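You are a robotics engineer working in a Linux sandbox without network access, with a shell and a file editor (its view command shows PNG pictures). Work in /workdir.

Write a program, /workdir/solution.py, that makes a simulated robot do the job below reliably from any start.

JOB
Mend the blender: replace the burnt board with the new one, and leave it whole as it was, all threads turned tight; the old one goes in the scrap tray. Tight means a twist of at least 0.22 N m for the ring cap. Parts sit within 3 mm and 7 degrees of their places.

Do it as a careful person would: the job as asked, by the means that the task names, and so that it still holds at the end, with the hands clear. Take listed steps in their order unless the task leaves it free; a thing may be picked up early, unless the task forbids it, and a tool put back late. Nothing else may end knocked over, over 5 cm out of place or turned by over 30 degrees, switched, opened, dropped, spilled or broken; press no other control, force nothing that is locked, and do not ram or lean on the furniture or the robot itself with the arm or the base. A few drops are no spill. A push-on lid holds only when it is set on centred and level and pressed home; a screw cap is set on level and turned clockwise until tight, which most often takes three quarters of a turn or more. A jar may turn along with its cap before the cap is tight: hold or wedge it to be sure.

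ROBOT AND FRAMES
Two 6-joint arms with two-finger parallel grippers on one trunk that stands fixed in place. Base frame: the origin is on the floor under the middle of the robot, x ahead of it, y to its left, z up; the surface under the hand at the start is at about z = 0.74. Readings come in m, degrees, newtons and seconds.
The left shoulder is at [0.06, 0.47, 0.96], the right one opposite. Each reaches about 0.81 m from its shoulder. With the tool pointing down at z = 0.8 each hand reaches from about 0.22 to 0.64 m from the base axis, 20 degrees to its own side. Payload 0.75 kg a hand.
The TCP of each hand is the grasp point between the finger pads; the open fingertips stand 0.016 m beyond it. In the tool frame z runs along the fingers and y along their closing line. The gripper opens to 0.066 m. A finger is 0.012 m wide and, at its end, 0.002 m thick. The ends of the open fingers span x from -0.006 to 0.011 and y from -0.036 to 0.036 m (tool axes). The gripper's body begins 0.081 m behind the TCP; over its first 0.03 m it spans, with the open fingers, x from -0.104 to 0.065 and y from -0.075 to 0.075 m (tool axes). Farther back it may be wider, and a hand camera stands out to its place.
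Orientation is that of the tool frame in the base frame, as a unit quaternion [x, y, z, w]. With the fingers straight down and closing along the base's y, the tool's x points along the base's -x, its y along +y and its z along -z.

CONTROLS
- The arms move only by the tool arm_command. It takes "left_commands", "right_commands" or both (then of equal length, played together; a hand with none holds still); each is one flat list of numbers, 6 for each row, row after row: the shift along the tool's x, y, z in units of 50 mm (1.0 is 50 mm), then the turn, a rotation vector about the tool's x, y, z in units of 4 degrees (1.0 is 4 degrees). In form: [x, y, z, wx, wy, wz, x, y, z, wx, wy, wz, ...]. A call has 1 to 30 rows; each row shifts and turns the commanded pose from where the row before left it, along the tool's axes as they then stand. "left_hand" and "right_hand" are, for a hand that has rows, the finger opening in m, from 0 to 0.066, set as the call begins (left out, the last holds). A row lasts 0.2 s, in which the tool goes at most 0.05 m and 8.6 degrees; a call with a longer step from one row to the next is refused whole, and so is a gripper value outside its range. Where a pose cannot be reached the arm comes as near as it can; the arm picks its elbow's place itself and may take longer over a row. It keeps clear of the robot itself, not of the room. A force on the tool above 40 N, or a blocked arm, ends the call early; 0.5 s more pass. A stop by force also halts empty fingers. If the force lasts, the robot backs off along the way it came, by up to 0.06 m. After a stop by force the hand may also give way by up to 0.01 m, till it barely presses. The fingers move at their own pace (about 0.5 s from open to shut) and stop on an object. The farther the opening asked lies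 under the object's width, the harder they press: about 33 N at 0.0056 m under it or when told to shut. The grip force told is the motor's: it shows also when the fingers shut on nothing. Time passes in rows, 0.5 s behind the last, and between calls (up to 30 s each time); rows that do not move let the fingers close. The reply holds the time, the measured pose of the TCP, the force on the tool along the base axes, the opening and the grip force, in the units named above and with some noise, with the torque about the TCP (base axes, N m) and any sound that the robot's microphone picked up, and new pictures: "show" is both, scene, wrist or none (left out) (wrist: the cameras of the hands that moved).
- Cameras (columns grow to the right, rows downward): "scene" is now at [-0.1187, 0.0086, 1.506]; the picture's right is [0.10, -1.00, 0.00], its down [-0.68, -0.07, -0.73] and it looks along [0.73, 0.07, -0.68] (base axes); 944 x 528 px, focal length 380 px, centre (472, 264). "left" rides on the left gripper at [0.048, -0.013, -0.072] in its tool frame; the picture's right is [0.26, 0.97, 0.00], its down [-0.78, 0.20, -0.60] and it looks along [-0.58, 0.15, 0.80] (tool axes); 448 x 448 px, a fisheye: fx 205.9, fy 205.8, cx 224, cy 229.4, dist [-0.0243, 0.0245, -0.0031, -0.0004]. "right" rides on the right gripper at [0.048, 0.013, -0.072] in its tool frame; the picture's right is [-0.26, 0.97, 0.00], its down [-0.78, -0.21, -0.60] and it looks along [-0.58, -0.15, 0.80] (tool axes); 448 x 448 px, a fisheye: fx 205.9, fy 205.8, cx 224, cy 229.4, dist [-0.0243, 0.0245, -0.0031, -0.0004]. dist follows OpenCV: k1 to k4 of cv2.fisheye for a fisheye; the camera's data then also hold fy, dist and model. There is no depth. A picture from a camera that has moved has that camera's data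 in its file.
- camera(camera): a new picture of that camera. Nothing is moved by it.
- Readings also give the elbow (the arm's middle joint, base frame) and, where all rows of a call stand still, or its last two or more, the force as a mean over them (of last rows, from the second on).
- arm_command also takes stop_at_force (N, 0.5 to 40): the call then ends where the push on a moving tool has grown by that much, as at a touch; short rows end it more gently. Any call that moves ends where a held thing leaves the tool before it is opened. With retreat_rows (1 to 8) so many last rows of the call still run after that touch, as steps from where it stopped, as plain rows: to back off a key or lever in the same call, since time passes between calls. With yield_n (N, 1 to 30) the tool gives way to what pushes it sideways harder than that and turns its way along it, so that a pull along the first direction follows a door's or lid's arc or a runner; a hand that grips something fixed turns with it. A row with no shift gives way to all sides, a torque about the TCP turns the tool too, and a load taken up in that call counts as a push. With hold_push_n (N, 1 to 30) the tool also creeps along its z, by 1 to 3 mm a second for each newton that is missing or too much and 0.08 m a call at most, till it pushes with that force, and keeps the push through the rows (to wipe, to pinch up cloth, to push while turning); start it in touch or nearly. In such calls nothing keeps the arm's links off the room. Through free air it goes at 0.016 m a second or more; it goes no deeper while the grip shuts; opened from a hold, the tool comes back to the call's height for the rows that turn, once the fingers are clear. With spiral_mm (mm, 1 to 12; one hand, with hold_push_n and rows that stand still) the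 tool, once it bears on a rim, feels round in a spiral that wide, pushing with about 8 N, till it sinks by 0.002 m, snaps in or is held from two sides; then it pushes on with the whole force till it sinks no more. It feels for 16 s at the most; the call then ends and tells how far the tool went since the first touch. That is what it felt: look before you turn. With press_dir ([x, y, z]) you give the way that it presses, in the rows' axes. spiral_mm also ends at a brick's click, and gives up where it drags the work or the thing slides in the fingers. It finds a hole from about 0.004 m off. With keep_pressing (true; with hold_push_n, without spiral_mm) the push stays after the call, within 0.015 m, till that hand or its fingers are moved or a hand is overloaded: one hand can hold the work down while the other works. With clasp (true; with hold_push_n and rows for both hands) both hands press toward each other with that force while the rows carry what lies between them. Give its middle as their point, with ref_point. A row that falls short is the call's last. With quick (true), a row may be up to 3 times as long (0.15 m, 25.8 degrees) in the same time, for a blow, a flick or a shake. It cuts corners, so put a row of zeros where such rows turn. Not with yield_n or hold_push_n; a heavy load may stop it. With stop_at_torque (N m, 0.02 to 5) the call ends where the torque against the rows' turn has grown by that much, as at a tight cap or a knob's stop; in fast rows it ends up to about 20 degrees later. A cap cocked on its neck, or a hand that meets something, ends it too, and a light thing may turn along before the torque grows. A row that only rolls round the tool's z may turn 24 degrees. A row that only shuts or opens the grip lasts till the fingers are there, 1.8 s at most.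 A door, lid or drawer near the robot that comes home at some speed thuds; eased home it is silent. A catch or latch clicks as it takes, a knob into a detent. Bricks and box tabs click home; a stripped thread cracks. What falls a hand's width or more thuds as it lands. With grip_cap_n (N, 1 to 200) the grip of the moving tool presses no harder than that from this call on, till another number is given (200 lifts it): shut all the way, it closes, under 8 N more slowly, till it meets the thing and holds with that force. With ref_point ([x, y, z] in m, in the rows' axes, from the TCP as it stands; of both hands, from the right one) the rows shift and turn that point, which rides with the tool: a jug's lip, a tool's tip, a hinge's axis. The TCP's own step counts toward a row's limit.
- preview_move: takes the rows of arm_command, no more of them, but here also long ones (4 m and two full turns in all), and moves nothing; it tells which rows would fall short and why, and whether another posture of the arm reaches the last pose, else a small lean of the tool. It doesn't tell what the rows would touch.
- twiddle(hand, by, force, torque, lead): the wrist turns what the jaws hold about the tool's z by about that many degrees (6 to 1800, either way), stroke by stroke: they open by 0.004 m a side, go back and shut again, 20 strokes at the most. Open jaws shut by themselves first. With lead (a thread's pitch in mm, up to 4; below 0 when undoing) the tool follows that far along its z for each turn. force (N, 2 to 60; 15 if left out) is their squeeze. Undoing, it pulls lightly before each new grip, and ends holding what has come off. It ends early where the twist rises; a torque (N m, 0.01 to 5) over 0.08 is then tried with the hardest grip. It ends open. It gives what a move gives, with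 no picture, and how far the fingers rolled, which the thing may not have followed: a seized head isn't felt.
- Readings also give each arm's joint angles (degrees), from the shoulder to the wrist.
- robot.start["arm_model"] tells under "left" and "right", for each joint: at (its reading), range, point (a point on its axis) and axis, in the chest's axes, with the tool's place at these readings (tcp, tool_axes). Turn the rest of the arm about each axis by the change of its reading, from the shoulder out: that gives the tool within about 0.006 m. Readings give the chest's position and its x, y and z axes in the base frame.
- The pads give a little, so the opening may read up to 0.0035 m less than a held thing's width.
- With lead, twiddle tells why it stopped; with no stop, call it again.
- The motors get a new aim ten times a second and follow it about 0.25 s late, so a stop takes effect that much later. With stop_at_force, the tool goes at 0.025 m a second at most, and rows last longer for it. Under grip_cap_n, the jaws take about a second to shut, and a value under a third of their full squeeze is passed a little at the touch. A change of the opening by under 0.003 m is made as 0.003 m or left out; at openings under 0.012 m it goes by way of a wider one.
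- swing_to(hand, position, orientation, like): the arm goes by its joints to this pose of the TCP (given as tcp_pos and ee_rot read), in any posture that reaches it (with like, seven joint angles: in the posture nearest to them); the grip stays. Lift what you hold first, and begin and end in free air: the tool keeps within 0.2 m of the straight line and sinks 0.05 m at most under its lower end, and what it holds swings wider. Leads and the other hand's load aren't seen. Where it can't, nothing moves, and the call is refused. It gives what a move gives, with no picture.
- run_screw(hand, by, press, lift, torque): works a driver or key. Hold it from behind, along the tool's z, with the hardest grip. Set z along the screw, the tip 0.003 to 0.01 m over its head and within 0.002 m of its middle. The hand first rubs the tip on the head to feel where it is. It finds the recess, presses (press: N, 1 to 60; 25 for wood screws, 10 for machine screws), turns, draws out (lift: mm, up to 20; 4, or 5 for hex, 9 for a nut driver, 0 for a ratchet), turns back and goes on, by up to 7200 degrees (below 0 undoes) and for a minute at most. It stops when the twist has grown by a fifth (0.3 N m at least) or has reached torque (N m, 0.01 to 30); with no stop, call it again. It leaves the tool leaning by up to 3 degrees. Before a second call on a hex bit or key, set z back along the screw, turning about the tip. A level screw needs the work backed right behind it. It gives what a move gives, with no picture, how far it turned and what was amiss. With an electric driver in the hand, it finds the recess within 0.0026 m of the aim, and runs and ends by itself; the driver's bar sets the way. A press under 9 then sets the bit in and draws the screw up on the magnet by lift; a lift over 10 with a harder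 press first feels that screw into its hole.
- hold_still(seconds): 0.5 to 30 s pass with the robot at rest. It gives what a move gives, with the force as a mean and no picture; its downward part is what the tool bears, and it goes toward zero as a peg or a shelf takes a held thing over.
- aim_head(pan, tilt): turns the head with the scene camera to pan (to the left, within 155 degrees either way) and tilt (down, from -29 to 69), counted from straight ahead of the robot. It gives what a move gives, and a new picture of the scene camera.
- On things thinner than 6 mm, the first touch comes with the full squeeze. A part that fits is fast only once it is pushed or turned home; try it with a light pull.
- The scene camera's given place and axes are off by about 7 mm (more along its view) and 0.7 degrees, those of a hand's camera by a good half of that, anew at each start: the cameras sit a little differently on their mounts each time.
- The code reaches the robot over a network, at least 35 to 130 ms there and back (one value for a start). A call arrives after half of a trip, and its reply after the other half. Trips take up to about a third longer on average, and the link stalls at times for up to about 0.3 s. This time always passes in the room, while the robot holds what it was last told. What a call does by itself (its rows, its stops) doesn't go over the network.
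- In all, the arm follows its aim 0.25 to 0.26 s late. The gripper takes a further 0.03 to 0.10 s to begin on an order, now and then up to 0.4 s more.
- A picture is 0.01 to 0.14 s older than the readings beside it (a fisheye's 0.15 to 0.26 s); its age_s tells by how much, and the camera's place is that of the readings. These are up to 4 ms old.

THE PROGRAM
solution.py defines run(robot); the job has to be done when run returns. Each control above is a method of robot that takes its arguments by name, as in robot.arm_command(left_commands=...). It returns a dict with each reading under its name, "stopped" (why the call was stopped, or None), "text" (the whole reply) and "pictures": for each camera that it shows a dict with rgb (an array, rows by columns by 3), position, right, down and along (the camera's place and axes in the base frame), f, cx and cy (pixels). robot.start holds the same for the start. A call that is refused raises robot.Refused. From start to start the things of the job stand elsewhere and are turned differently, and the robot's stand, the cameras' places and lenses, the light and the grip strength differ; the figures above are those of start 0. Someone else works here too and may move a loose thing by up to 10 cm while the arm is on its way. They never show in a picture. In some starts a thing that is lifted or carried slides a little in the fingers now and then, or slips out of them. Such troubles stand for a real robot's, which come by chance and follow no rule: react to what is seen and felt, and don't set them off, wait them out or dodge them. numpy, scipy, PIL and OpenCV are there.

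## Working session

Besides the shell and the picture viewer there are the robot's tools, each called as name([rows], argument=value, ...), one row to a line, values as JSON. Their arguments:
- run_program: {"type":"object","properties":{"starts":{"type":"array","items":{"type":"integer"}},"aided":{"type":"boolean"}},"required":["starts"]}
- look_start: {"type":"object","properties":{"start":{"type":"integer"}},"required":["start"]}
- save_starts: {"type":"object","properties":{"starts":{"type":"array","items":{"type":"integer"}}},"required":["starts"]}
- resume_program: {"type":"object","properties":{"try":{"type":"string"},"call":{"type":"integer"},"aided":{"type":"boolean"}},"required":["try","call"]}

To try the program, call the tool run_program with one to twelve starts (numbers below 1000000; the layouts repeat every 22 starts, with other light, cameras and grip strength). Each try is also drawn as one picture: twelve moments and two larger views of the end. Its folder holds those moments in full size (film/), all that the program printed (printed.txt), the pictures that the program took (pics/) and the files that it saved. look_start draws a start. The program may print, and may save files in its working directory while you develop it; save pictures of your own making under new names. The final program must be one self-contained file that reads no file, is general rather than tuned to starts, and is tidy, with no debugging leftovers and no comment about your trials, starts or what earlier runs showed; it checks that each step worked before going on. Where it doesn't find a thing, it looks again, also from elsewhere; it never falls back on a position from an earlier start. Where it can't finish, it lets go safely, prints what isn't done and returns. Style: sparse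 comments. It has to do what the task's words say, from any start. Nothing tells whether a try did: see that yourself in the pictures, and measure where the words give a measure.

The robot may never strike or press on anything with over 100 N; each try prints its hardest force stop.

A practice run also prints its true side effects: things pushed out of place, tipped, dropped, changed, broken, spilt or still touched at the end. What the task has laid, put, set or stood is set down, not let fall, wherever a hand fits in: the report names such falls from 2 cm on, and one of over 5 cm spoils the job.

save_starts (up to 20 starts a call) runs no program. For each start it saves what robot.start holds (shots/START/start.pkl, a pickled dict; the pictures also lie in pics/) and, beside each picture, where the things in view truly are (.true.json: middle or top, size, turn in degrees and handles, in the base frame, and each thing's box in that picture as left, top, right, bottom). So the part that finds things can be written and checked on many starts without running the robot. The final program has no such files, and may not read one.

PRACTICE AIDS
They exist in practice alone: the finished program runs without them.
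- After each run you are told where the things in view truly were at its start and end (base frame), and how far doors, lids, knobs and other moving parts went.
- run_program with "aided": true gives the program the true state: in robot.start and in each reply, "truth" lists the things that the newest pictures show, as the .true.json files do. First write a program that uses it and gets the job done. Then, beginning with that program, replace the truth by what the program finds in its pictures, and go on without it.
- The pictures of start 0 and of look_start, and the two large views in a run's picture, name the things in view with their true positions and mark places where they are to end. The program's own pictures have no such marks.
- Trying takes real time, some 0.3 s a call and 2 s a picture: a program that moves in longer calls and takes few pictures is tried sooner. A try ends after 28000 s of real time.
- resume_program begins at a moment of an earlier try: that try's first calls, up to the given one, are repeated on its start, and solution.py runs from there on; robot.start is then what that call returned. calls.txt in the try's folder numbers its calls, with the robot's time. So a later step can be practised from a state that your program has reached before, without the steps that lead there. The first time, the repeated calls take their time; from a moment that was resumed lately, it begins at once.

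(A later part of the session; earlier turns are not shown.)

```bash
cd /workdir && cat src/50_bench.py
```

```text
def tour(arm, number):
    """Varied poses that look down on the arm's side of the table from above all things."""
    for k in range(14 * number, 14 * number + 14):
        a, b, c, d, e = (k * np.sqrt([2, 3, 5, 7, 11]) + 0.5) % 1
        azimuth = HANDED[arm.side] * (55 * a - 5)
        sight = leaning(azimuth + 360 * c, 28 * d)[:, 2]
        R = about(sight, 240 * e - 120) @ turn(np.cross(-EZ, sight)) @ leaning(azimuth, 20 * b - 15)
        yield at_height(SHOULDER[arm.side] + heading(azimuth) * (0.3 + 0.25 * b), 1.05 + 0.04 * d), R


def raised(pose, height):
    return pose[0] + EZ * height, pose[1]


CELL = 0.01
CELLS = lattice(0.1 + CELL * np.arange(70), -0.5 + CELL * np.arange(130), [TABLE]).reshape(70, 130, 3)
CEILING = lattice(np.arange(0.25, 0.9, 0.03), np.arange(-0.6, 0.7, 0.03), [0.98], [0])
# The robot's own platform overhangs the table: its lower front edge, and its bulk counted from there.
LEDGE = edge(-EY * 0.3, EY * 0.3, PALE, 40)
PLATFORM = np.vstack([lattice([-0.005], np.arange(-0.6, 0.61, 0.015), (0.78, 0.795, 0.81, 0.825), [0.012]),
                      lattice((-0.03, -0.06, -0.09), np.arange(-0.6, 0.61, 0.03), [0.815], [0.025])])


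def bare_table(shots, near):
    """The cells that most pictures show in the colour that the table has around the given place."""
    uv = [shot.project(CELLS) for shot in shots]
    shown = np.array([shot.shows(u) for shot, u in zip(shots, uv)])
    hue = np.diff(np.log([shot.sample(u, cv2.blur(shot.image, (3, 3))) + 5 for shot, u in zip(shots, uv)]), axis=-1)
    usual = np.median(hue[shown & (norm((CELLS - near)[..., :2]) < 0.25)], axis=0)
    return (shown & (norm(hue - usual) < 0.22)).sum(0) >= np.maximum(3, 0.4 * shown.sum(0))


class Bench:
    """The two arms and what is known of the things; looking, picking up and putting down."""

    def __init__(self, robot):
        readings = dict(robot.start)
        self.left, self.right = self.arms = [Arm(robot, readings, side) for side in ("left", "right")]
        nest = np.vstack([box(0.067, 0.075, (-0.008, 0)), box(0.067, 0.107, (-0.02, -0.019))])
        body = np.vstack([drum(0.028, (-0.1, 0)), box(0.006, 0.036, (0, 0.011)) - EX * 0.006,
                          box(0.005, 0.005, (0, 0.09))])
        self.nest = Thing("blender", whole_blender, nest, NEST_TOP, 180, np.vstack([NEST, CROWN]))
        self.body = Thing("open body", open_body, body, BODY_TOP, 360, BODY)
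        self.knob = Part("knob", KNOB, PALE, 0.0188, 0.0188, 0.013, 0.004, chrome=True)
        self.ring = Part("ring cap", RING, PALE + LIGHT / 3, 0.0257, 0.0257, 0.012, 0.0035)
        self.shell = Part("shell", SHELL, PALE - LIGHT / 2, 0.0248, 0.028, 0.075, 0.012)
        self.board, self.burnt = Board("new board", GREEN, GOLD), Board("burnt board", -LIGHT, YELLOW)
        self.block = Thing("board block", BLOCK, box(0.044, 0.07, (-0.008, 0)), BLOCK_TOP, 180, BLOCK_EDGES)
        self.tray = Thing("scrap tray", TRAY, TRAY[:, :3] * 0.97, TRAY_TOP, 180)
        self.things = [self.nest, self.body, self.knob, self.ring, self.shell,
                       self.board, self.burnt, self.block, self.tray]
        self.cloud, self.room = CEILING, np.zeros(CELLS.shape[:2])
        self.tours, self.close_ups = dict.fromkeys(self.arms, 0), []

    def home(self, arm):
        azimuth = -HANDED[arm.side] * 15
        return at_height(SHOULDER[arm.side] + heading(azimuth) * 0.28, 1.08), leaning(azimuth, 0)

    def held(self, arm):
        return next((thing for thing in self.things if thing.arm is arm), None)

    def standing(self, ignored=None):
        return [thing for thing in self.things if thing.p is not None and not thing.arm and thing is not ignored]

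    def obstacles(self, ignored=None):
        return np.vstack([self.cloud] + [thing.points() for thing in self.standing(ignored)])

    def surroundings(self, arm):
        return np.vstack([self.obstacles()] + [other.bulk() for other in self.arms if other is not arm])

    def travel(self, arm, pose):
        thing = self.held(arm)
        arm.travel(*pose, self.surroundings(arm), thing and ConvexHull(thing.in_tool(thing.solid)))

    def retire(self, *arms):
        for arm in arms:
            if norm(arm.pose()[0] - self.home(arm)[0]) > 0.025:
                self.travel(arm, self.home(arm))

    def fits(self, arm, poses, width, obstacles, margin=0.0):
        return arm.reaches(*poses) and all(arm.clearance(arm.solve(*pose), obstacles, width) > margin for pose in poses)

    def look_around(self, arm):
        shots, obstacles = [], np.vstack([self.surroundings(arm), CEILING])
        self.tours[arm] += 1
        for k, pose in enumerate(tour(arm, self.tours[arm] - 1)):
            if self.fits(arm, [pose], OPEN, obstacles, 0.025):
                self.travel(arm, pose)
                arm.grip((OPEN, 0.03)[k % 2])
                shots.append(arm.look())
        self.retire(arm)
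        return shots

    def candidates(self, thing, *views):
        """The likeliest places of a thing on the table, apart from those of other things."""
        found = [place for shots, (rough, z, yaws) in product(filter(None, views), thing.looks)
                 for place in search(rough, shots, np.array([0.47, 0.12, z]), (0.3, 0.56), yaws[::2], count=8)]
        places, taken = [], [other.p for other in self.standing(thing) if other is not self.tray]
        if isinstance(thing, Part):
            taken += [point[:3] for other in self.standing(thing) for point in other.points()]
        for _, p, R in sorted(found, key=lambda place: -place[0]):
            if (norm((np.reshape(taken, (-1, 3)) - p) * FLAT) > 0.018).all():
                taken.append(p)
                places.append((p, R if thing.period else level(thing.R)))
        return places

    def spot_blender(self, shots):
        """The pose of the nest; from afar it looks much the same when turned by a quarter."""
        p, R = self.candidates(self.nest, shots)[0]
        turns = [about(EZ, bearing(R[:, 0]) % 90 - yaw) for yaw in (0, 90)]
        guesses = product(p + lattice(*[(-0.015, 0, 0.015)] * 2, [0]), turns)
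        support, p, R = best_fit(self.nest.outline, shots, guesses, [0.008, 0.008, 0.003, 0.3, 0.3, 8])
        if support < 0.35:
            raise Trouble("the blender is not to be seen")
        return p, R

    def survey(self):
        """Calibrates both arms, puts them in one frame, and finds the things and the free table."""
        clouds, views, bare = [], [], False
        for arm in self.arms:
            arm.swing(arm.solve(*self.home(arm)))
        for arm in self.arms:
            shots = self.look_around(arm)
            cloud = calibrate(arm, shots)
            p, R = self.spot_blender(shots)
            if arm is self.left:
                self.nest.p, self.nest.R = at_height(p, NEST_TOP), level(R)
            arm.shift += self.nest.p - p
            clouds.append(cloud + self.nest.p - p)
            views.append(shots)
            bare = bare | bare_table(shots, self.nest.p)
        self.room = cv2.distanceTransform(np.pad(np.uint8(bare), 1), cv2.DIST_L2, 5)[1:-1, 1:-1] * CELL
        for part, top in ((self.body, BODY_TOP), (self.shell, SHELL_TOP), (self.ring, RING_TOP), (self.knob, KNOB_TOP)):
            part.p, part.R = at_height(self.nest.p, top), self.nest.R
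        for thing, seen in ((self.block, views[:1]), (self.tray, views[1:]), (self.board, views)):
            thing.p, thing.R = self.candidates(thing, *seen)[0]
        cloud = np.vstack(clouds)
        cloud = cloud[(cloud[:, 2] > TABLE + 0.025) & (cloud[:, 0] > 0.25)]
        known = np.vstack([thing.points()[:, :3] for thing in self.standing()])
        cloud = cloud[(KDTree(known).query(cloud)[0] > 0.03) & (KDTree(cloud).query(cloud, 5)[0][:, -1] < 0.025)]
        guesses = [(np.array([x, 0.1, 0.776]), np.eye(3)) for x in (0.18, 0.16, 0.2)]
        front = best_fit(LEDGE, views[0], guesses, [0.02, 0, 0.002, 0, 0, 3])[1][0]
        self.cloud = np.vstack([balls(cloud, 0.015), PLATFORM + [front, 0, 0, 0]])

    def vantages(self, arm, thing):
        """Two poses from which the hand camera looks steeply down on a thing from near, and from different sides."""
        obstacles, azimuth, options = self.surroundings(arm), arm.outward(thing.p), []
        screens = obstacles[norm(obstacles[:, :3] - thing.p) > 0.04]
        ways = product((0.07, 0.11, 0.16, 0.24), (0, 15, 30, 45), (0, 45, -45), (0, 60, -60, 130, -130))
        for back, lean, swing, roll in ways:
            R = leaning(azimuth + swing, lean, roll)
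            p = thing.p - R @ [0.005, 0, back]
            sight = p + R @ arm.eye[0] - thing.p
            cost = np.degrees(np.arccos(unit(sight)[2])) + 200 * back + 0.03 * abs(roll - swing) + 0.1 * lean
            options.append((cost, (p, R), sight))
        chosen = []
        for _, pose, sight in sorted(options, key=lambda option: option[0]):
            apart = all(unit(sight) @ unit(other) < 0.92 for _, other in chosen)
            if apart and self.fits(arm, [pose], OPEN, obstacles, 0.015):
                seen = screens[:, :3] - thing.p
                if norm(seen - np.clip(seen @ sight / (sight @ sight), 0, 1)[:, None] * sight).min() > 0.015:
                    chosen.append((pose, sight))
                    if len(chosen) == 2:
                        return [pose for pose, _ in chosen]
        return []

    def inspect(self, arm, thing):
        """Measures a thing's pose from near; tells whether it is there."""
        self.retire(*[other for other in self.arms if other is not arm])
        self.close_ups = []
        for pose in self.vantages(arm, thing):
            self.travel(arm, pose)
            if not self.close_ups:
                arm.grip(OPEN)
            self.close_ups.append(arm.look())
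        return bool(self.close_ups) and thing.measure(self.close_ups)

    def whereabouts(self, thing):
        """Places to look for a thing: where it was, what is seen from there, and what is seen on looking around."""
        yield thing.p, thing.R
        yield from self.candidates(thing, self.close_ups)[:2]
        self.retire(*self.arms)
        yield from self.candidates(thing, *[self.look_around(arm) for arm in self.arms])[:4]

    def find(self, thing, arm=None):
        """Finds a thing and measures its pose with the given arm's camera or else the nearer one's."""
        last = thing.p, thing.R
        for thing.p, thing.R in self.whereabouts(thing):
            leftish = norm(thing.p - SHOULDER["left"]) < norm(thing.p - SHOULDER["right"]) + 0.05
            thing.seen_by = arm or (self.left if leftish else self.right)
            if self.inspect(thing.seen_by, thing):
                return
        thing.p, thing.R = last
        raise Trouble(f"the {thing.name} is not to be found")

    def glance(self, shot, thing, height=0.0007):
        """Corrects a thing's pose by one picture."""
        if not thing.fit([shot], [(thing.p, thing.R)], [0.002, 0.002, height, 0.4, 0.4, 1.5], 0.33):
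            raise Trouble(f"the {thing.name} is not where it was")

    def check_hold(self, thing):
        """Makes sure that a thing is still in the fingers, and measures how it sits there; returns the picture."""
        arm, shot = thing.arm, thing.arm.look()
        if not thing.gripped():
            raise Trouble(f"the {thing.name} has left the fingers")
        thing.centre()
        thing.follow()
        thing.measure_held(shot)
        thing.attach(arm)
        return shot

    def take(self, arm, thing, grasp, aim=None):
        """Comes down on a thing from above and grips it, aiming with the hand camera at it or at what it stands in."""
        aim, (least, most) = aim or thing, thing.span(grasp)
        self.travel(arm, raised(hand(thing.p, thing.R, grasp), 0.04))
        arm.grip(thing.opening(grasp))
        arm.settle(*raised(hand(thing.p, thing.R, grasp), 0.032), 0.003)
        before = aim.p
        self.glance(arm.look(), aim)
        if aim is not thing:
            thing.p = thing.p + aim.p - before
        pose = hand(thing.p, thing.R, grasp)
        arm.settle(*raised(pose, 0.018), 0.002)
        flat = isinstance(thing, Board) and attitude(thing.R[:, 2]) == 180
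        goal, highest = (-0.002, 0.007) if flat else (0, 0.004)
        if arm.lower(*pose, goal) > highest:
            raise Trouble(f"the fingers do not get down beside the {thing.name}")
        arm.relax()
        width = arm.grip(0)
        if not least - 0.007 < width < most + 0.003:
            thing.seated &= width > 0.012
            raise Trouble(f"the fingers have not got the {thing.name}")
        arm.relax()
        thing.attach(arm)
        thing.width = min(width, least)

    def lift(self, thing, way, step=0.006):
        arm = thing.arm
        arm.clearing = arm.pose()[0] + way, arm.pose()[1]
        arm.line(*arm.clearing, step)
        if not thing.gripped():
            raise Trouble(f"the {thing.name} has left the fingers")
        thing.seated = False

    def let_go(self, thing, p, R, seated=True):
        """Leaves a thing in the given pose."""
        arm = thing.arm
        thing.p, thing.R, thing.seated, thing.arm = p, R, seated, None
        arm.loosen()
        arm.rise(arm.pose()[0][2] + 0.033)

    def put(self, thing, p, R, into=None):
        """Sets a thing down by touch."""
        arm = thing.arm
        self.travel(arm, raised(hand(p, R, thing.grasp), 0.045))
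        shot = self.check_hold(thing)
        if into:
            self.glance(shot, into, 0.002)
        pose = hand(p, R, thing.grasp)
        arm.settle(*raised(pose, 0.016), 0.003)
        if arm.lower(*pose, -0.016) > 0.014:
            raise Trouble(f"the {thing.name} does not get down")
        self.let_go(thing, p, R, False)

    def spots(self, near, room, ignored=None):
        """Free places on the table, the nearest first."""
        cells = CELLS[::3, ::3][self.room[::3, ::3] > 0.055]
        taken = np.vstack([thing.points()[:, :2] for thing in self.standing(ignored)])
        cells = cells[KDTree(taken).query(cells[:, :2])[0] > room]
        return cells[norm((cells - near)[:, :2]).argsort()]
```

```bash
cd /workdir && cat src/35_things.py
```

```text
# Outlines of the things. Boards have x toward the contacts and z out of the bare back; the others count from their top.
CONTACTS = np.vstack([oblong(0.008, 0.003, 0.0008, GOLD, 0.003, (0.0212, y), 0.001)
                      for y in 0.0044 * np.arange(-2.5, 3)])
BLOCK_EDGES = oblong(0.044, 0.07, 0, LIGHT + PALE, 0.005, corner=0.004)
BLOCK = np.vstack([BLOCK_EDGES, oblong(0.002, 0.0306, 0, -LIGHT, 0.002, corner=0.0007)])
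TRAY = oblong(0.128, 0.169, 0, RED, 0.008, corner=0.005)
PLATE = oblong(0.067, 0.107, -0.0195, PALE + LIGHT / 2, 0.006)
NEST = np.vstack([oblong(0.067, 0.075, 0, BLUE, 0.006, corner=0.004), PLATE])
KNOB = np.vstack([circle(0.01545, 0, -LIGHT, 32), circle(0.018, 0, PALE + LIGHT / 2, 24)])
RING = np.vstack([circle(0.0257, 0, PALE + LIGHT / 3, 48), circle(0.0046, 0, -LIGHT, 8)])
SHELL = np.vstack([circle(0.02505, 0, PALE + LIGHT / 7, 36), circle(0.0221, 0, -LIGHT - 2 * PALE, 36)])
BODY_RIM = circle(0.0284, -0.007, PALE + LIGHT / 2, 40)
FITTINGS = [([-0.006, 0, 0.0056], (0.0065, 0.0348, 0.0113), -LIGHT),
            ([0.0105, 0, 0.0056], (0.008, 0.0175, 0.0113), GOLD)]
BODY = np.vstack([BODY_RIM] + [oblong(x, y, z / 2, colour, 0.003, centre[:2], 0.001)
                               for centre, (x, y, z), colour in FITTINGS])
SEAM = circle(0.0285, 0.1005, -LIGHT, 60)[20:41]
# Heights of the tops of the things where they belong.
BLOCK_TOP, TRAY_TOP, NEST_TOP = 0.757, 0.775, 0.7655
BODY_TOP, SHELL_TOP, RING_TOP, KNOB_TOP = 0.873, 0.941, 0.953, 0.967
CROWN = np.vstack([placed(KNOB, EZ * (KNOB_TOP - NEST_TOP), np.eye(3)),
                   placed(RING[:48:2], EZ * (RING_TOP - NEST_TOP), np.eye(3))])
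UPRIGHT, ON_ITS_PARTS, OVERTURNED = np.array([-EZ, EY, EX]).T, about(EY, 4), np.diag([1.0, -1.0, -1.0])


def whole_blender(eye):
    nest = lattice((-0.0335, 0.0335), (-0.0375, 0.0375), (-0.0195, 0))
    shell = np.vstack([circle(0.025, SHELL_TOP - NEST_TOP, LIGHT, 16), circle(0.0283, 0.1005, LIGHT, 16)])[:, :3]
    return np.vstack([silhouette(nest, BLUE, eye)[::2], silhouette(shell, -LIGHT, eye)[::2], PLATE, CROWN])


def open_body(eye):
    corners = lattice(*[(-0.5, 0.5)] * 3)
    fittings = [silhouette(centre + corners * size, colour, eye) for centre, size, colour in FITTINGS]
    return np.vstack([BODY_RIM, *fittings])


def box(x, y, z):
    return lattice(*[spaced(a, b, 0.009) for a, b in ((-x / 2, x / 2), (-y / 2, y / 2), z)])


def drum(radius, z):
    return np.vstack([circle(radius, h, LIGHT, 14)[:, :3] for h in spaced(*z, 0.012)])


def hand(p, R, grasp):
    """The tool pose for a thing's pose and a grasp: the pads' middle and the tool's axes, in the thing's axes."""
    return p + R @ (grasp[0] - grasp[1] @ PAD), R @ grasp[1]


class Thing:
    """A thing's outlines from near and far, its bulk, its height when it lies on the table, and where it is."""

    def __init__(self, name, outline, solid, rest, period=0, rough=None):
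        self.name, self.outline, self.solid, self.rest, self.period = name, outline, solid, rest, period
        self.rough = outline if rough is None else rough
        self.yaws = np.arange(-period / 2, period / 2, 6) if period else [0]
        self.looks = [(self.rough, rest, self.yaws)]
        self.p, self.R, self.seated, self.seen_by = None, np.eye(3), False, None
        self.arm, self.grasp, self.width = None, None, 0

    def gripped(self):
        return self.arm.read("grip_width") > self.width - 0.004

    def opening(self, grasp):
        return min(self.span(grasp)[1] + 0.018, OPEN)

    def points(self):
        return balls(self.solid @ self.R.T + self.p, 0.003)

    def fit(self, shots, guesses, spread, least=0.45, **options):
        """Takes the pose that fits the pictures best; tells whether it fits well enough."""
        spread = np.multiply(spread, [1, 1, 1, 1, 1, self.period > 0])
        support, p, R = best_fit(self.outline, shots, guesses, spread, **options)
        if support > least:
            self.p, self.R = p, R
        return support > least

    def measure(self, shots):
        _, p, R = search(self.rough, shots, self.p, 0.02, self.yaws, 0.001)[0]
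        return self.fit(shots, [(p, self.R), (p, R if self.period else self.R)], [0.003, 0.003, 0.004, 0.5, 0.5, 5])

    def measure_held(self, shot):
        guesses = [(self.p + self.R @ [x, 0, z], self.R) for x, z in ((0, 0), (0.004, 0), (-0.004, 0), (0, -0.004))]
        return self.fit([shot], guesses, [0.003, 0.001, 0.002, 0.3, 0.7, 0], 0.36, reaches=(5, 3, 2, 2))

    def follow(self):
        """Takes the pose from the hand that holds it."""
        p, R = self.arm.pose()
        self.R = R @ self.grasp[1].T
        self.p = p + R @ PAD - self.R @ self.grasp[0]

    def attach(self, arm):
        p, R = arm.pose()
        self.arm, self.grasp = arm, ((p + R @ PAD - self.p) @ self.R, self.R.T @ R)

    def centre(self):
        """The fingers have pushed it to their middle."""
        closing = self.grasp[1][:, 1]
        self.grasp = self.grasp[0] - closing * (closing @ self.grasp[0]), self.grasp[1]

    def in_tool(self, points):
        return (points - self.grasp[0]) @ self.grasp[1] + PAD


class Part(Thing):
    """A round part of the blender. A fall may leave it on its side or upside down."""

    def __init__(self, name, face, colour, top, foot, height, depth, chrome=False):
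        super().__init__(name, face, drum((top + foot) / 2, (-height, 0)), TABLE + height)
        self.diameter, self.height, self.depth = top + foot, height, depth
        rims = np.vstack([circle(top, 0, colour, 24), circle(foot, -height, colour, 24)])[:, :3]
        # Chrome mirrors the table except where it faces up.
        rims = rims[rims[:, 0] < -0.68 * top] if chrome else rims
        self.outlines = face, partial(silhouette, rims, colour), circle(foot, height, colour, 32)
        side = oblong(height, np.ptp(rims[:, 1]), 0, colour, 0.004), TABLE + foot - rims[:, 0].mean(), range(0, 180, 6)
        self.looks += [side, (circle(foot, 0, colour, 32), self.rest, [0])]

    def resting(self, spot, R):
        """Its pose on the table with its middle over a spot."""
        return at_height(spot + R[:, 2] * self.height / 2, TABLE - (self.solid @ R[2]).min()), R

    def middle(self):
        return self.p - self.R[:, 2] * self.height / 2

    def measure(self, shots):
        """Tries it upright, on its side and upside down, beginning with the way it was left."""
        self.outline = self.outlines[0]
        if self.p[2] > BODY_TOP:
            return super().measure(shots)
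        attitudes, last = zip((0, 90, 180), self.outlines, self.looks), attitude(self.R[:, 2])
        for tipped, self.outline, (rough, z, yaws) in sorted(attitudes, key=lambda way: way[0] != last):
            _, spot, R = search(rough, shots, at_height(self.middle(), z), 0.02, yaws, 0.001)[0]
            ways, tilts, least = [level(self.R) @ about(EY, tipped)], (0.5, 0.5), 0.6
            if tipped == 90:
                ways, tilts, least = [R @ about(EZ, yaw) @ about(EY, 90) for yaw in (0, 180)], (5, 1.5), 0.5
                ways = [way for way in ways if way[:, 2] @ self.R[:, 2] > -0.5]
            if self.fit(shots, [self.resting(spot, way) for way in ways], [0.003, 0.003, 0.004, *tilts, 0], least):
                if tipped:
                    self.p = self.resting(self.middle(), self.R)[0]
                return True
        return False

    def span(self, grasp):
        return self.diameter, self.diameter

    def grasps(self, R, leans=(0, 15, -15, 28, -28, 40, -40), rolls=(0, 180)):
        """Grasps across it as it lies; one that leans by over 45 degrees serves to turn it a quarter toward upright."""
        tipped = attitude(R[:, 2])
        for lean, azimuth, roll in product(leans, [bearing(-R[2])] if tipped == 90 else range(0, 360, 30), rolls):
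            depth = np.interp(tipped - lean, (45, 125), (self.depth, self.height - self.depth))
            yield -EZ * depth, leaning(azimuth, tipped - lean, roll)

    def lying(self, spot, yaw, grasp):
        """Its pose on the table, that way up in which the fingers point down most steeply."""
        toward = grasp[1][:, 2]
        return self.resting(spot, about(EZ, yaw) @ about(EY, attitude(-toward)) @ about(EZ, -bearing(toward)))


class Board(Thing):
    """A circuit board, which may lie on either face and turn in the fingers."""

    def __init__(self, name, colour, gold):
        edges, solid = oblong(0.052, 0.03, 0.0008, colour, 0.004), box(0.052, 0.03, (-0.009, 0.001))
        rough = np.vstack([edges, oblong(0.008, 0.025, 0.0008, gold, 0.0016, (0.0212, 0), 0.001)])
        super().__init__(name, np.vstack([edges, CONTACTS]), solid, TABLE + 0.005, 360, rough)
        self.green = colour is GREEN

    def face(self, shots, start=-0.022):
        """The colours seen on its face, from some way along it to near the contacts."""
        points = lattice(np.linspace(start, 0.012, 18), np.linspace(-0.011, 0.011, 12), [0]) @ self.R.T + self.p
        return np.array([shot.sample(shot.project(points.reshape(18, 12, 3))) for shot in shots])

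    def greenness(self, shots, start=-0.022):
        red, green, _ = self.face(shots, start).T
        return (green > 1.3 * red.clip(20)).mean()

    def measure(self, shots):
        places = [search(self.rough, shots, at_height(self.p, TABLE + z), 0.02, self.yaws, 0.001)[0]
                  for z in (0.001, 0.007, 0.014)]
        # It may also lie the other way round, about its middle or about its contacts.
        ways = product(places, ((0, 0), (0, 180), (2 * CONTACTS[:, 0].mean(), 180)), (0, 11, -11))
        guesses = [(p + R[:, 0] * by, R @ about(EZ, yaw) @ about(EY, pitch)) for (_, p, R), (by, yaw), pitch in ways]
        if not self.fit(shots, guesses, [0.003, 0.003, 0.004, 8, 8, 5]) or self.green and self.greenness(shots) < 0.04:
            return False
        if abs(np.diff(np.log(self.face(shots) @ LIGHT + 5))).mean() > 0.07:
            # The parts are up, so it lies flat unless it leans on something.
            flat, self.R = (at_height(self.p, TABLE + 0.0008), level(self.R) @ OVERTURNED), self.R @ OVERTURNED
            self.fit(shots, [flat], [0.003, 0.003, 0.002, 0.2, 0.2, 5])
        return True

    def measure_held(self, shot):
        turned = [about(self.grasp[1][:, 1], angle) for angle in (0, 5, -5, 11, -11)]
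        guesses = [(self.p + self.R @ (self.grasp[0] - T @ self.grasp[0] + EX * slid), self.R @ T)
                   for T, slid in product(turned, (0, 0.004, -0.004))]
        free = np.where(abs(self.grasp[1][:, 1]) > 0.7, 0.0008, 0.012)
        return self.fit([shot], guesses, [*free, 15, 20, 4], reaches=(5, 3, 2, 2, 1.5, 1.5))

    def span(self, grasp):
        """The least and the most width between the fingers, which may hold it askew or by its parts."""
        along, across = abs(grasp[1][:2, 1])
        width = 0.052 if along > across else 0.03
        return 0.03 if grasp[1][2, 2] > 0 else width, (width + 0.016 * min(along, across)) / max(along, across)

    def grasps(self, R, leans=(0, 15, 25, 35, 43), rolls=(0, 180), sides=(0, 180),
               skews=(0, 90, 18, -18, 36, -36, 75, -75)):
        """Grasps as it lies, by its edges, by its ends and askew; if it lies flat the fingertips touch the table."""
        for skew, lean, side, roll in product(skews, leans, sides, rolls):
            axes = leaning(side + skew, lean, roll)
            sink = -((FINGER - PAD) @ axes[2]).min()
            for along in {0: [-0.011 if R[2, 2] > 0 else -0.016], 18: [-0.014, 0.014]}.get(abs(skew), [0]):
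                if R[2, 2] < 0:
                    yield np.array([along, 0, 0.0015 - sink]), OVERTURNED @ axes
                elif abs(skew) > 45:
                    yield np.array([along, 0, sink - 0.0062]), ON_ITS_PARTS.T @ axes
                else:
                    yield np.array([along, 0, sink - 0.0055]), axes

    def lying(self, spot, yaw, grasp):
        """Its pose on the table, with the hand above it and the held end raised as far as the hand needs."""
        z, R = (0.0072, ON_ITS_PARTS) if grasp[1][2, 2] < 0 else (0.0008, OVERTURNED)
        for tilt in np.radians(range(0, 50, 5)):
            pose = at_height(spot, TABLE + z + 0.026 * np.sin(tilt)), about(EZ, yaw) @ turn(EY * tilt) @ R
            if headroom(*hand(*pose, grasp)) > 0:
                break
        return pose
```

```bash
cd /workdir && sed -n 1,320p src/60_job.py
```

```text
PITCH, THREAD, FIRM = 0.00125, 0.004, 0.42
TIP = EX * 0.026
STROKE = LOW, HIGH = -60, 60


def shell_stayed(p, before, after):
    """Whether the wall under a lifted part is seen to have stayed behind rather than to have followed the hand."""
    facing = about(EZ, bearing(p - before.camera()[0]))
    wall = np.array([circle(0.025, -depth, LIGHT, 120)[45:76, :3] for depth in np.arange(0.013, 0.06, 0.002)])
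    wall = wall @ facing.T + p
    was = before.sample(before.project(wall))
    stayed, followed = [abs(after.sample(shot.project(wall)) - was).mean() for shot in (after, before)]
    log('pull', stayed, followed)
    return followed > 0.8 * stayed


def spindle_stayed(p, before, after):
    """Whether the brass spindle has gone from the hole of the lifted ring cap."""
    hole = before.project(p + lattice(*[np.linspace(-0.005, 0.005, 21)] * 2, [0.004]))[None]
    was, now = [np.percentile(shot.sample(hole) @ GOLD, 95) for shot in (before, after)]
    log('pull', was, now)
    return now < 0.6 * was + 5


def from_above(lean, roll):
    """A grasp on the edges of a standing board; with a roll of 180 the hand camera faces its bare back."""
    return np.array([-0.019, 0, -0.001]), UPRIGHT.T @ leaning(0, lean, roll)


class Job(Bench):
    """The steps of the repair. Each can be begun anew after a mishap."""

    def __init__(self, robot):
        super().__init__(robot)
        self.burnt.seated, self.holding, self.seats = True, False, {}
        self.facing = self.wound = 0

    def can_take(self, arm, thing, p, R, grasp):
        pose = hand(p, R, grasp)
        return self.fits(arm, [pose, raised(pose, 0.045)], thing.opening(grasp), self.obstacles(thing))

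    def grasps(self, arm, thing, p, R, **ways):
        return (grasp for grasp in thing.grasps(R, **ways) if self.can_take(arm, thing, p, R, grasp))

    def laying(self, arm, thing, grasp, taker, useful):
        """A place and turn in which a hand can lay a thing down so that it is of use to the hand that takes it next."""
        near = self.nest.p + ([-0.1, 0.3, 0] if arm is taker is self.left else [-0.08, -0.14, 0])
        for spot in self.spots(near, 0.06, thing)[:60]:
            yaws = np.arange(0, 360, 20)
            for yaw in yaws[abs(wrap(yaws - self.left.outward(spot) + 90)).argsort()]:
                p, R = thing.lying(spot, yaw, grasp)
                farther = p + heading(taker.outward(p)) * 0.014
                if self.can_take(arm, thing, p, R, grasp) and useful(p, R) and useful(farther, R):
                    return p, R
        return None

    def in_block(self, yaw):
        """The pose of a board that stands in the block with its bare back toward the yaw, counted from the block's."""
        return self.block.p + EZ * 0.014, self.block.R @ about(EZ, yaw) @ UPRIGHT

    def in_slot(self):
        return self.body.p + self.body.R @ [-0.006, 0, 0.026], self.body.R @ UPRIGHT

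    def entering(self):
        """The pose of the held board in the slot, a little aslant if the arm falls short of the upright one."""
        p, R = self.in_slot()
        for axes in [R @ about(EY, -tilt) for tilt in range(8)]:
            pose = p + (R - axes) @ TIP, axes
            if self.left.reaches(raised(hand(*pose, self.board.grasp), 0.025)):
                return pose
        raise Trouble("the slot is out of reach")

    def standing_plan(self, p, R):
        """A slanting grasp on the lying new board that serves to stand it in the block, and the way it then faces."""
        for grasp in self.grasps(self.left, self.board, p, R, leans=(39, 34, 29), rolls=[180], skews=[0], sides=[0]):
            for yaw in (180, 0):
                poses = [raised(hand(*self.in_block(yaw), grasp), height) for height in (0, 0.03)]
                if self.fits(self.left, poses, 0.046, self.obstacles(self.board)):
                    return grasp, yaw
        return None

    def scrapping_plan(self, p, R):
        """A grasp on the lying burnt board with which the right hand can lay it in the tray, and its pose there."""
        right, burnt, tray = self.right, self.burnt, self.tray
        for grasp in self.grasps(right, burnt, p, R, skews=[0]):
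            for yaw in np.arange(0, 360, 15):
                place = raised(burnt.lying(tray.p, right.outward(tray.p) + yaw, grasp), 0.004)
                if self.can_take(right, burnt, *place, grasp):
                    return grasp, place
        return None

    def top_grasp(self, p, R):
        """The easiest grasp from above on the standing board with which it goes into the blender."""
        options = []
        for roll, lean in product((180, 0), range(-15, 25, 3)):
            grasp = from_above(lean, roll)
            poses = [raised(hand(*place, grasp), height) for place in ((p, R), self.in_slot()) for height in (0, 0.025)]
            if self.left.reaches(*poses[:2]) and self.left.reaches(*poses[2:]):
                options.append((abs(lean) / 2 - roll - self.left.ease(*poses), grasp))
        return min(options, key=lambda option: option[0])[1] if options else None

    def round_grasp(self, p, depth, height, turns=()):
        """A grasp to lift and turn a round part with the left arm: upright, but leaning to keep the elbow bent."""
        left, other, options = self.left, self.right.bulk(), []
        moves = [(0, 0), (height, 0), *product([THREAD], turns)]
        for lean, swing in product(range(0, 44, 4), (0, -25, -50) if self.holding else [0]):
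            grasp = -EZ * depth, leaning(swing, lean)
            poses = [hand(p + EZ * rise, self.radial(p, angle), grasp) for rise, angle in moves]
            if self.fits(left, poses, 0.056, other, 0.002):
                options.append((lean - swing / 10 - left.ease(*poses), grasp))
        if not options:
            raise Trouble("the blender is out of the left arm's reach")
        return min(options, key=lambda option: option[0])[1]

    def radial(self, p, turned=0):
        return about(EZ, self.left.outward(p) + turned)

    def seat(self, thing, place, tip, rim, aim=None, lenience=0.0):
        """Lowers a thing into its seat, whose rim is that far above; where it bears on the rim, tries beside."""
        arm, axes = thing.arm, thing.grasp[1]
        for k in range(12):
            p, R = place()
            pose = hand(p + heading(137.5 * k) * 0.0006 * k**0.5, R, thing.grasp)
            arm.settle(*raised(pose, rim + 0.006), 0.0015, thing.in_tool(tip))
            height = arm.lower(*pose, -0.008, thing.in_tool(tip), guided=rim)
            if height < 0.6 * min(rim, 0.013) + k * lenience:
                return
            arm.line(*raised(pose, rim + 0.012), 0.004)
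            shot = self.check_hold(thing)
            if norm(rotvec(axes.T @ thing.grasp[1])) > 0.22:
                raise Trouble(f"the {thing.name} has turned in the fingers")
            if aim:
                aim.p = aim.p + EZ * np.clip(height - rim, 0, 0.006) / 2
                self.glance(shot, aim)
        raise Trouble(f"the {thing.name} does not go into its place")

    def lay(self, thing, useful=lambda p, R: True):
        """Puts a held thing down near the hand that holds it."""
        place = self.laying(thing.arm, thing, thing.grasp, thing.arm, useful)
        if not place:
            raise Trouble(f"there is no room for the {thing.name}")
        self.put(thing, *place)

    def move_over(self, thing, taker, plan):
        """Lays a thing, with whichever hand gets at it, where there is a plan for it."""
        for arm in self.arms:
            if next(self.grasps(arm, thing, thing.p, thing.R), None):
                if arm is not thing.seen_by:
                    self.find(thing, arm)
                for grasp in self.grasps(arm, thing, thing.p, thing.R):
                    place = self.laying(arm, thing, grasp, taker, plan)
                    if place:
                        self.take(arm, thing, grasp)
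                        self.lift(thing, EZ * 0.03)
                        self.put(thing, *place)
                        return self.find(thing, taker)
        raise Trouble(f"neither hand can get at the {thing.name}")

    def take_up(self, thing, arm, plan):
        """Picks a thing up by a plan, moving it first if there is none; returns the rest of the plan."""
        for _ in range(5):
            if not plan(thing.p, thing.R):
                self.move_over(thing, arm, plan)
            elif arm is not thing.seen_by:
                self.find(thing, arm)
            else:
                grasp, rest = plan(thing.p, thing.R)
                self.take(arm, thing, grasp)
                self.lift(thing, EZ * 0.04)
                return rest
        raise Trouble(f"the {thing.name} does not lie well")

    def fetch(self, part, grasp):
        """Picks a round part up from the table; one that has fallen over is first set up, by quarter turns."""
        left = self.left

        def plan(p, R):
            if not attitude(R[:, 2]):
                return self.can_take(left, part, p, R, grasp) and (grasp, True)
            tipping = self.grasps(left, part, p, R, leans=[54 if attitude(R[:, 2]) == 90 else 48], rolls=[180])
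            return next(zip(tipping, [False]), None)

        for _ in range(5):
            if self.take_up(part, left, plan):
                return
            self.lay(part, plan)
            self.find(part)
        raise Trouble(f"the {part.name} cannot be set upright")

    def stand_board(self):
        """Stands the new board in the block, contacts down, so that it can be taken from above."""
        board, left = self.board, self.left
        if board.seated:
            return
        self.find(self.block, left)
        self.find(board)
        self.facing = self.take_up(board, left, self.standing_plan)
        place = partial(self.in_block, self.facing)
        self.travel(left, raised(hand(*place(), board.grasp), 0.041))
        for height in (0.036, 0.025):
            left.settle(*raised(hand(*place(), board.grasp), height), 0.003)
            self.glance(self.check_hold(board), self.block)
        self.seat(board, place, TIP, 0.0115, self.block)
        self.let_go(board, *place())

    def holding_pose(self, foot):
        """Where the right hand grips the blender from the side, as deep, low and level as it reaches."""
        right, azimuth = self.right, self.right.outward(foot)
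        for short, height, lean in product((-0.005, -0.001, 0.003, 0.005), (0.075, 0.09, 0.108), (90, 86, 82)):
            R = leaning(azimuth, lean)
            p = foot + EZ * height - R @ PAD - heading(azimuth) * short
            q = right.solve(p, R)
            if q is not None and q[1] < LIMITS[1, 1] - 0.01 and q[4] < -0.18:
                return p, R
        return None

    def hold_body(self):
        """The right hand holds the body down in its nest, if it reaches that far."""
        right, foot, azimuth = self.right, self.nest.p, self.right.outward(self.nest.p)
        back, outline = -heading(azimuth), np.vstack([NEST, placed(SEAM, 0, self.nest.R.T @ about(EZ, azimuth))])
        pose = self.holding_pose(foot + back * 0.012)
        if not pose:
            return
        self.travel(right, (pose[0] + back * 0.058, pose[1]))
        right.grip(OPEN)
        right.settle(pose[0] + back * 0.043, pose[1], 0.002)
        guesses = product(foot + np.vstack([np.eye(3), -np.eye(3)]) * 0.006, [self.nest.R])
        spread = [0.006, 0.006, 0.004, 0.3, 0.3, 2]
        support, seen, _ = best_fit(outline, [right.look()], guesses, spread, reaches=(10, 6, 3, 2, 2))
        pose = self.holding_pose(seen if support > 0.35 else foot) or pose
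        right.settle(pose[0] + back * 0.025, pose[1], 0.0015)
        right.line(*pose, 0.005)
        right.relax()
        self.holding = 0.052 < right.grip(0) < 0.06
        right.relax()
        if not self.holding:
            self.release_body()

    def release_body(self):
        self.right.grip(OPEN)
        self.holding = False
        self.right.withdraw()
        self.retire(self.right)

    def sight(self, part):
        """Finds a round part and tells whether it is on the blender; the first time, notes how it sits there."""
        self.find(part)
        part.seated = part.p[2] > BODY_TOP
        if not attitude(part.R[:, 2]):
            part.R = level(part.R) if part is not self.ring and part in self.seats else self.radial(part.p)
        self.seats.setdefault(part, (part.p, part.R))
        return part.seated

    def place_on(self, part, below):
        """The pose that a part had on the blender, over the axis of the one below it."""
        p, R = self.seats[part]
        return at_height(below.p, p[2]), R

    def sits(self, part, below, margin):
        """Whether a part is seen squarely on the one below it, and no higher than it was."""
        seated, off = self.sight(part), part.p - self.place_on(part, below)[0]
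        log('sits', part.name, mm(off))
        return seated and off[2] < margin and norm(off[:2]) < 0.0035

    def pull_off(self, part, stayed, aside=0.0):
        """Lifts a part a little and, if the blender stays behind, right off; tells whether it came."""
        left = self.left
        before, (p, R), left.heard = left.look(), left.pose(), ""
        for shift in (aside, aside + EZ * 0.015, EZ * 0.015):
            short = -left.line(p + shift, R, 0.002)[2]
        if "pop" not in left.heard and (short > 0.006 or not stayed(part.p, before, left.look())):
            left.line(p, R, 0.003)
            return False
        self.lift(part, EZ * 0.021)
        return True

    def park(self, part):
        for spot in self.spots(self.nest.p + [0.01, 0.4, 0], 0.075):
            p = at_height(spot, part.rest)
            pose = hand(p, self.radial(p), part.grasp)
            if self.fits(self.left, [pose, raised(pose, 0.06)], OPEN, self.surroundings(self.left), 0.01):
                return self.put(part, p, self.radial(p))
        raise Trouble(f"there is no room for the {part.name}")

    def remove_knob(self):
        """Pulls the knob off; a body that is not held is wedged in its nest by a push to the side."""
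        knob = self.knob
        if self.sight(knob):
            self.retire(self.left)
            self.hold_body()
            self.take(self.left, knob, self.round_grasp(knob.p, knob.depth, 0.04))
            if not self.pull_off(knob, shell_stayed, knob.R[:, 1] * (0 if self.holding else 0.017)):
                raise Trouble("the knob does not come off")
            self.park(knob)
            self.release_body()

    def wind(self, grasp, start, end):
        """Turns the hand about the ring cap's axis."""
        angles = spaced(start, end, 6)[1:]
        self.left.track(self.left.plan([hand(self.ring.p, self.radial(self.ring.p, a), grasp) for a in angles]))

    def regrip(self, grasp, start, end):
        left, ring = self.left, self.ring
        left.relax()
        left.grip(OPEN)
        self.wind(grasp, start, end)
        left.resync()
        left.settle(*hand(ring.p, self.radial(ring.p, end), grasp), 0.0015)
        left.relax()
        left.grip(0)
        if not ring.gripped():
            raise Trouble("the fingers have lost the ring cap")

    def ring_grasp(self):
        return self.round_grasp(self.seats[self.ring][0], self.ring.depth, 0.04, STROKE)

    def remove_ring(self):
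        ring = self.ring
        if not self.sight(ring):
            return
```

```bash
cd /workdir && sed -n 320,610p src/60_job.py
```

```text
            return
        grasp, at = self.ring_grasp(), 0
        self.take(self.left, ring, grasp)
        risen, top = ring.p[2] - self.seats[ring][0][2], self.seats[ring][0][2] + THREAD
        undone = 360 * max(risen - 0.001, 0) / PITCH
        while undone < 2500:
            self.wind(grasp, at, HIGH)
            ring.p, undone = at_height(ring.p, min(ring.p[2] + PITCH * (HIGH - at) / 360, top)), undone + HIGH - at
            at = 0 if undone > 1250 and at else LOW
            self.regrip(grasp, HIGH, at)
            if at == 0:
                ring.attach(self.left)
                if self.pull_off(ring, spindle_stayed):
                    return self.park(ring)
                self.regrip(grasp, 0, 0)
        raise Trouble("the ring cap does not come off")

    def take_shell(self):
        shell = self.shell
        grasp = self.round_grasp(self.seats[shell][0], shell.depth, 0.115)
        if not shell.seated:
            return self.fetch(shell, grasp)
        self.take(self.left, shell, grasp)
        self.lift(shell, EZ * 0.012, 0.002)
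        self.lift(shell, EZ * 0.1)

    def remove_shell(self):
        if self.sight(self.shell):
            self.take_shell()
            self.park(self.shell)

    def remove_burnt(self):
        """Draws the burnt board out of its slot and lays it down for the right hand."""
        burnt, body, left = self.burnt, self.body, self.left
        if not burnt.seated:
            return
        self.find(body, left)
        burnt.p, burnt.R = self.seats[burnt] = self.in_slot()
        grasp = np.array([-0.014, 0, -0.002]), UPRIGHT.T @ leaning(0, 55)
        place = self.laying(left, burnt, grasp, self.right, self.scrapping_plan)
        if not place:
            raise Trouble("there is no room to hand the burnt board over")
        self.take(left, burnt, grasp, body)
        self.lift(burnt, EZ * 0.02, 0.003)
        self.lift(burnt, body.R @ [-0.04, 0, 0.01])
        self.put(burnt, *place)

    def scrapped(self):
        return (abs((self.burnt.p - self.tray.p) @ self.tray.R)[:2] < [0.05, 0.07]).all()

    def scrap_burnt(self):
        burnt, tray, right = self.burnt, self.tray, self.right
        self.find(tray, right)
        self.find(burnt)
        if not self.scrapped():
            self.put(burnt, *self.take_up(burnt, right, self.scrapping_plan), tray)
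            self.find(burnt, right)
        if not self.scrapped():
            raise Trouble("the burnt board is not in the tray")

    def find_standing_board(self):
        self.find(self.block, self.left)
        self.facing += 180 * (self.in_block(self.facing)[1][:, 2] @ self.board.R[:, 2] < 0)
        self.board.p, self.board.R = self.seats[self.board] = self.in_block(self.facing)

    def draw_block(self):
        """Draws the block, by the board in it, just near enough for a grasp from above."""
        board, block, left = self.board, self.block, self.left
        toward = unit((SHOULDER["left"] - board.p) * FLAT)
        need = next(by for by in np.arange(0, 0.2, 0.004) if self.top_grasp(board.p + toward * by, board.R))
        way = toward * (need + 0.009)
        self.take(left, board, board.grasp, block)
        left.line(left.pose()[0] + way + EZ * 0.002, left.pose()[1], 0.003)
        block.p = block.p + way
        self.let_go(board, *self.in_block(self.facing))
        self.find_standing_board()

    def board_stands(self):
        """Whether the green back of the new board is seen in the slot, at once or on a look from its side."""
        board, left = self.board, self.left
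        if board.greenness([left.look()], 0) > 0.2:
            return True
        views = (raised(hand(*self.in_slot(), from_above(lean, 180)), 0.04) for lean in range(0, 45, 5))
        self.travel(left, next(filter(left.reaches, views)))
        return board.greenness([left.look()], 0) > 0.2

    def fit_board(self):
        board, body, left = self.board, self.body, self.left
        self.stand_board()
        self.find(body, left)
        self.find_standing_board()
        if not self.top_grasp(board.p, board.R):
            self.draw_block()
        grasp = self.top_grasp(board.p, board.R)
        if not grasp:
            raise Trouble("the board block is too far away")
        self.take(left, board, grasp, self.block)
        self.lift(board, EZ * 0.035, 0.004)
        self.check_hold(board)
        p, R = raised(hand(*self.entering(), board.grasp), 0.025)
        self.travel(left, (p + body.R @ [-0.045, 0, 0.008], R))
        left.line(p - body.R[:, 0] * 0.006, R, 0.008)
        self.glance(self.check_hold(board), body)
        self.seat(board, self.entering, TIP, 0.0135, body)
        self.let_go(board, *self.in_slot())
        if not self.board_stands():
            board.p, board.seated = at_height(board.p, board.rest), False
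            raise Trouble("the new board is not in the slot")

    def bring(self, part, p, R, height):
        self.travel(self.left, raised(hand(p, R, part.grasp), height))
        self.left.settle(*raised(hand(p, R, part.grasp), height - 0.005), 0.002)
        self.check_hold(part)

    def set_shell(self):
        shell, foot = self.shell, -EZ * self.shell.height
        p, R = self.place_on(shell, self.body)
        self.take_shell()
        self.bring(shell, p, R, 0.113)
        if self.left.lower(*hand(p, R, shell.grasp), 0.022, shell.in_tool(foot), 0.007) > 0.03:
            raise Trouble("the shell does not go over the board")
        self.check_hold(shell)
        self.seat(shell, lambda: (p, R), foot, 0.006, lenience=0.001)
        self.let_go(shell, p, R)

    def feel(self, p, start, end):
        """Turns the held shell by small steps; returns the angle at which it resists, if it does."""
        sense = np.sign(end - start)
        for angle in np.arange(start, end, 3 * sense):
            self.left.line(*hand(p, self.radial(p, angle), self.shell.grasp))
            if -sense * self.left.twist() > 0.3:
                return angle
        return None

    def finds_key(self):
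        """Turns the shell under a light push; if the body's key stops it both ways, leaves it midway."""
        shell, left = self.shell, self.left
        if not self.sight(shell):
            raise Trouble("the shell is not on the blender")
        shell.R, p = self.radial(shell.p, HIGH / 2), self.place_on(shell, self.body)[0] - EZ * 0.002
        self.take(left, shell, self.round_grasp(p, shell.depth, 0.04, STROKE))
        one = self.feel(p, HIGH / 2, LOW)
        other = None if one is None else self.feel(p, one, one + 36)
        if other is not None:
            left.line(*hand(p, self.radial(p, one + 0.57 * (other - one)), shell.grasp))
        self.let_go(shell, p, shell.R)
        return other is not None

    def fit_shell(self):
        if not self.sits(self.shell, self.body, 0.003):
            self.set_shell()
        if not (any(self.finds_key() for _ in range(6)) and self.sits(self.shell, self.body, 0.003)):
            raise Trouble("the shell does not sit right")

    def set_ring(self):
        ring = self.ring
        p, R = raised(self.place_on(ring, self.shell), THREAD)
        self.fetch(ring, self.ring_grasp())
        self.bring(ring, p, R, 0.038)
        self.seat(ring, lambda: (p, R), -EZ * 0.012, 0.018)
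        self.let_go(ring, p, R)
        self.wound = 0
        if not self.sight(ring):
            raise Trouble("the ring cap is not on the blender")

    def screw(self, grasp, at):
        """Turns the ring cap clockwise until it resists or the stroke ends; returns the angle reached."""
        while True:
            step = min(20 if self.wound < 900 else 4, at - LOW)
            self.wind(grasp, at, at - step)
            at, self.wound = at - step, self.wound + step
            if at == LOW or self.left.twist() > FIRM:
                return at

    def tighten(self):
        """Screws the ring cap down until it resists in two grips running; tells whether it came to that."""
        ring, left, grasp, start, resisted = self.ring, self.left, self.ring_grasp(), 0, False
        self.take(left, ring, grasp)
        for _ in range(18):
            end = self.screw(grasp, start)
            if tight := resisted and end > start - 25:
                # Ease the body off the nest's key.
                left.relax()
                self.wind(grasp, end + 3, end + 6)
                break
            ring.p = at_height(ring.p, max(ring.p[2] - PITCH * (start - end) / 360, self.seats[ring][0][2]))
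            self.regrip(grasp, end, HIGH)
            start, resisted = HIGH, end > LOW
        self.let_go(ring, ring.p, ring.R)
        return tight

    def fit_ring(self):
        ring = self.ring
        if not self.sight(ring):
            self.set_ring()
        if not self.tighten():
            # It looks the same either way up, but its thread takes only one way.
            self.remove_ring()
            ring.p, ring.R = ring.resting(ring.p, ring.R @ OVERTURNED)
            raise Trouble("the ring cap does not get tight")
        if not self.sits(ring, self.shell, 0.0025):
            self.remove_ring()
            raise Trouble("the ring cap does not go all the way down")

    def set_knob(self):
        knob = self.knob
        p, R = self.place_on(knob, self.ring)
        self.fetch(knob, self.round_grasp(p, knob.depth, 0.04))
        self.bring(knob, p, R, 0.033)
        self.seat(knob, lambda: (p, R), -EZ * 0.013, 0.009)
        self.let_go(knob, p, R)
        if not self.sight(knob):
            raise Trouble("the knob is not on the blender")

    def press_knob(self):
        """Presses the knob with the fingertips until it snaps home."""
        knob, left = self.knob, self.left
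        p, R = self.place_on(knob, knob)
        aim, axes = pose = hand(p, R, self.round_grasp(p, -0.005, 0.04))
        self.travel(left, raised(pose, 0.03))
        left.grip(0.012)
        left.settle(*raised(pose, 0.012), 0.002)
        for _ in range(9):
            if "snap" not in left.heard and left.read("wrist_force")[2] < 30:
                left.line(aim, axes, 0.002)
                aim = aim - EZ * 0.003 - 0.6 * FLAT * left.error(*pose)
        left.withdraw()

    def fit_knob(self):
        knob, left = self.knob, self.left
        left.heard = ""
        if not self.sight(knob):
            self.set_knob()
        if "snap" not in left.heard:
            self.press_knob()
        if not self.sits(knob, self.ring, 0.0025 if "snap" in left.heard else 0.0008):
            raise Trouble("the knob does not snap home")

    def rest(self):
        self.retire(*self.arms)

    def recover(self):
        """Gets both hands empty and into free air."""
        for arm in self.arms:
            thing = self.held(arm)
            if thing and not thing.seated and not thing.gripped():
                thing.follow()
                # What is lost right over its seat is looked for there first.
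                thing.seated = thing in self.seats and norm((thing.p - self.seats[thing][0])[:2]) < 0.02
                thing.p = self.seats[thing][0] if thing.seated else at_height(thing.p, thing.rest)
            if thing and (thing.seated or not thing.gripped()):
                thing.arm = None
            if not self.held(arm):
                arm.loosen()
            arm.withdraw()
        self.holding = False
        for thing in filter(None, map(self.held, self.arms)):
            self.lay(thing)

    def leave(self):
        self.recover()
        self.rest()

    def persist(self, step):
        """Tries a step several times; tells whether it was done."""
        for attempt in range(7):
            try:
                if attempt:
                    self.recover()
                step()
                return True
            except Exception as trouble:
                print(f"{step.__name__}: {trouble}")
                log(traceback.format_exc())
        return False

    def steps(self):
        return [self.survey, self.stand_board, self.remove_knob, self.remove_ring, self.remove_shell, self.remove_burnt,
                self.scrap_burnt, self.fit_board, self.fit_shell, self.fit_ring, self.fit_knob, self.rest]


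def run(robot):
    job = Job(robot)
    undone = list(dropwhile(job.persist, job.steps()))
    if undone:
        job.persist(job.leave)
        print("Not done:", ", ".join(step.__name__.replace("_", " ") for step in undone))
```

```bash
cd /workdir && ls runs/090_start11 && cat runs/090_start11/printed.txt && ls runs/090_start11/pics | tail -130 | tr '\n' ' '; tail -n 5 runs/090_start11/calls.txt | cut -c1-200
```

```text
calls.txt
film
film.png
pics
printed.txt
solution.py
fit_ring: left arm: stopped in row 13 (left hand): the held thing left the tool; the commanded pose is now the measured one
fit_ring: the ring cap is not to be found
fit_ring: the ring cap is not to be found
fit_ring: the ring cap is not to be found
fit_ring: the ring cap is not to be found
fit_ring: the ring cap is not to be found
fit_ring: the ring cap is not to be found
Not done: fit ring, fit knob, rest
605_left.json 605_left.png 610_left.json 610_left.png 622_left.json 622_left.png 627_left.json 627_left.png 631_left.json 631_left.png 636_left.json 636_left.png 652_left.json 652_left.png 665_left.json 665_left.png 678_left.json 678_left.png 682_left.json 682_left.png 687_left.json 687_left.png 722_left.json 722_left.png 726_left.json 726_left.png 731_left.json 731_left.png 736_left.json 736_left.png 741_left.json 741_left.png 764_left.json 764_left.png 768_left.json 768_left.png 774_left.json 774_left.png 777_left.json 777_left.png 783_left.json 783_left.png 788_left.json 788_left.png 792_left.json 792_left.png 796_left.json 796_left.png 800_left.json 800_left.png 804_left.json 804_left.png 808_left.json 808_left.png 813_left.json 813_left.png 818_left.json 818_left.png 823_left.json 823_left.png 828_left.json 828_left.png 834_right.json 834_right.png 839_right.json 839_right.png 843_right.json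 843_right.png 847_right.json 847_right.png 851_right.json 851_right.png 856_right.json 856_right.png 861_right.json 861_right.png 866_right.json 866_right.png 871_right.json 871_right.png 878_left.json 878_left.png 881_left.json 881_left.png 887_right.json 887_right.png 892_right.json 892_right.png 897_right.json 897_right.png 901_right.json 901_right.png 906_right.json 906_right.png 910_right.json 910_right.png 924_left.json 924_left.png 928_left.json 928_left.png 934_left.json 934_left.png 937_left.json 937_left.png 943_left.json 943_left.png 947_left.json 947_left.png 951_left.json 951_left.png 955_left.json 955_left.png 959_left.json 959_left.png 964_left.json 964_left.png 968_left.json 968_left.png 972_left.json 972_left.png 977_left.json 977_left.png 982_left.json 982_left.png 986_left.json 986_left.png 991_left.json 991_left.png 995_left.json 995_left.png 1620 3478.6 s arm_command
1621 3480.3 s arm_command
1622 3487.0 s arm_command
1623 3488.7 s arm_command
1624 3489.5 s swing_to
```

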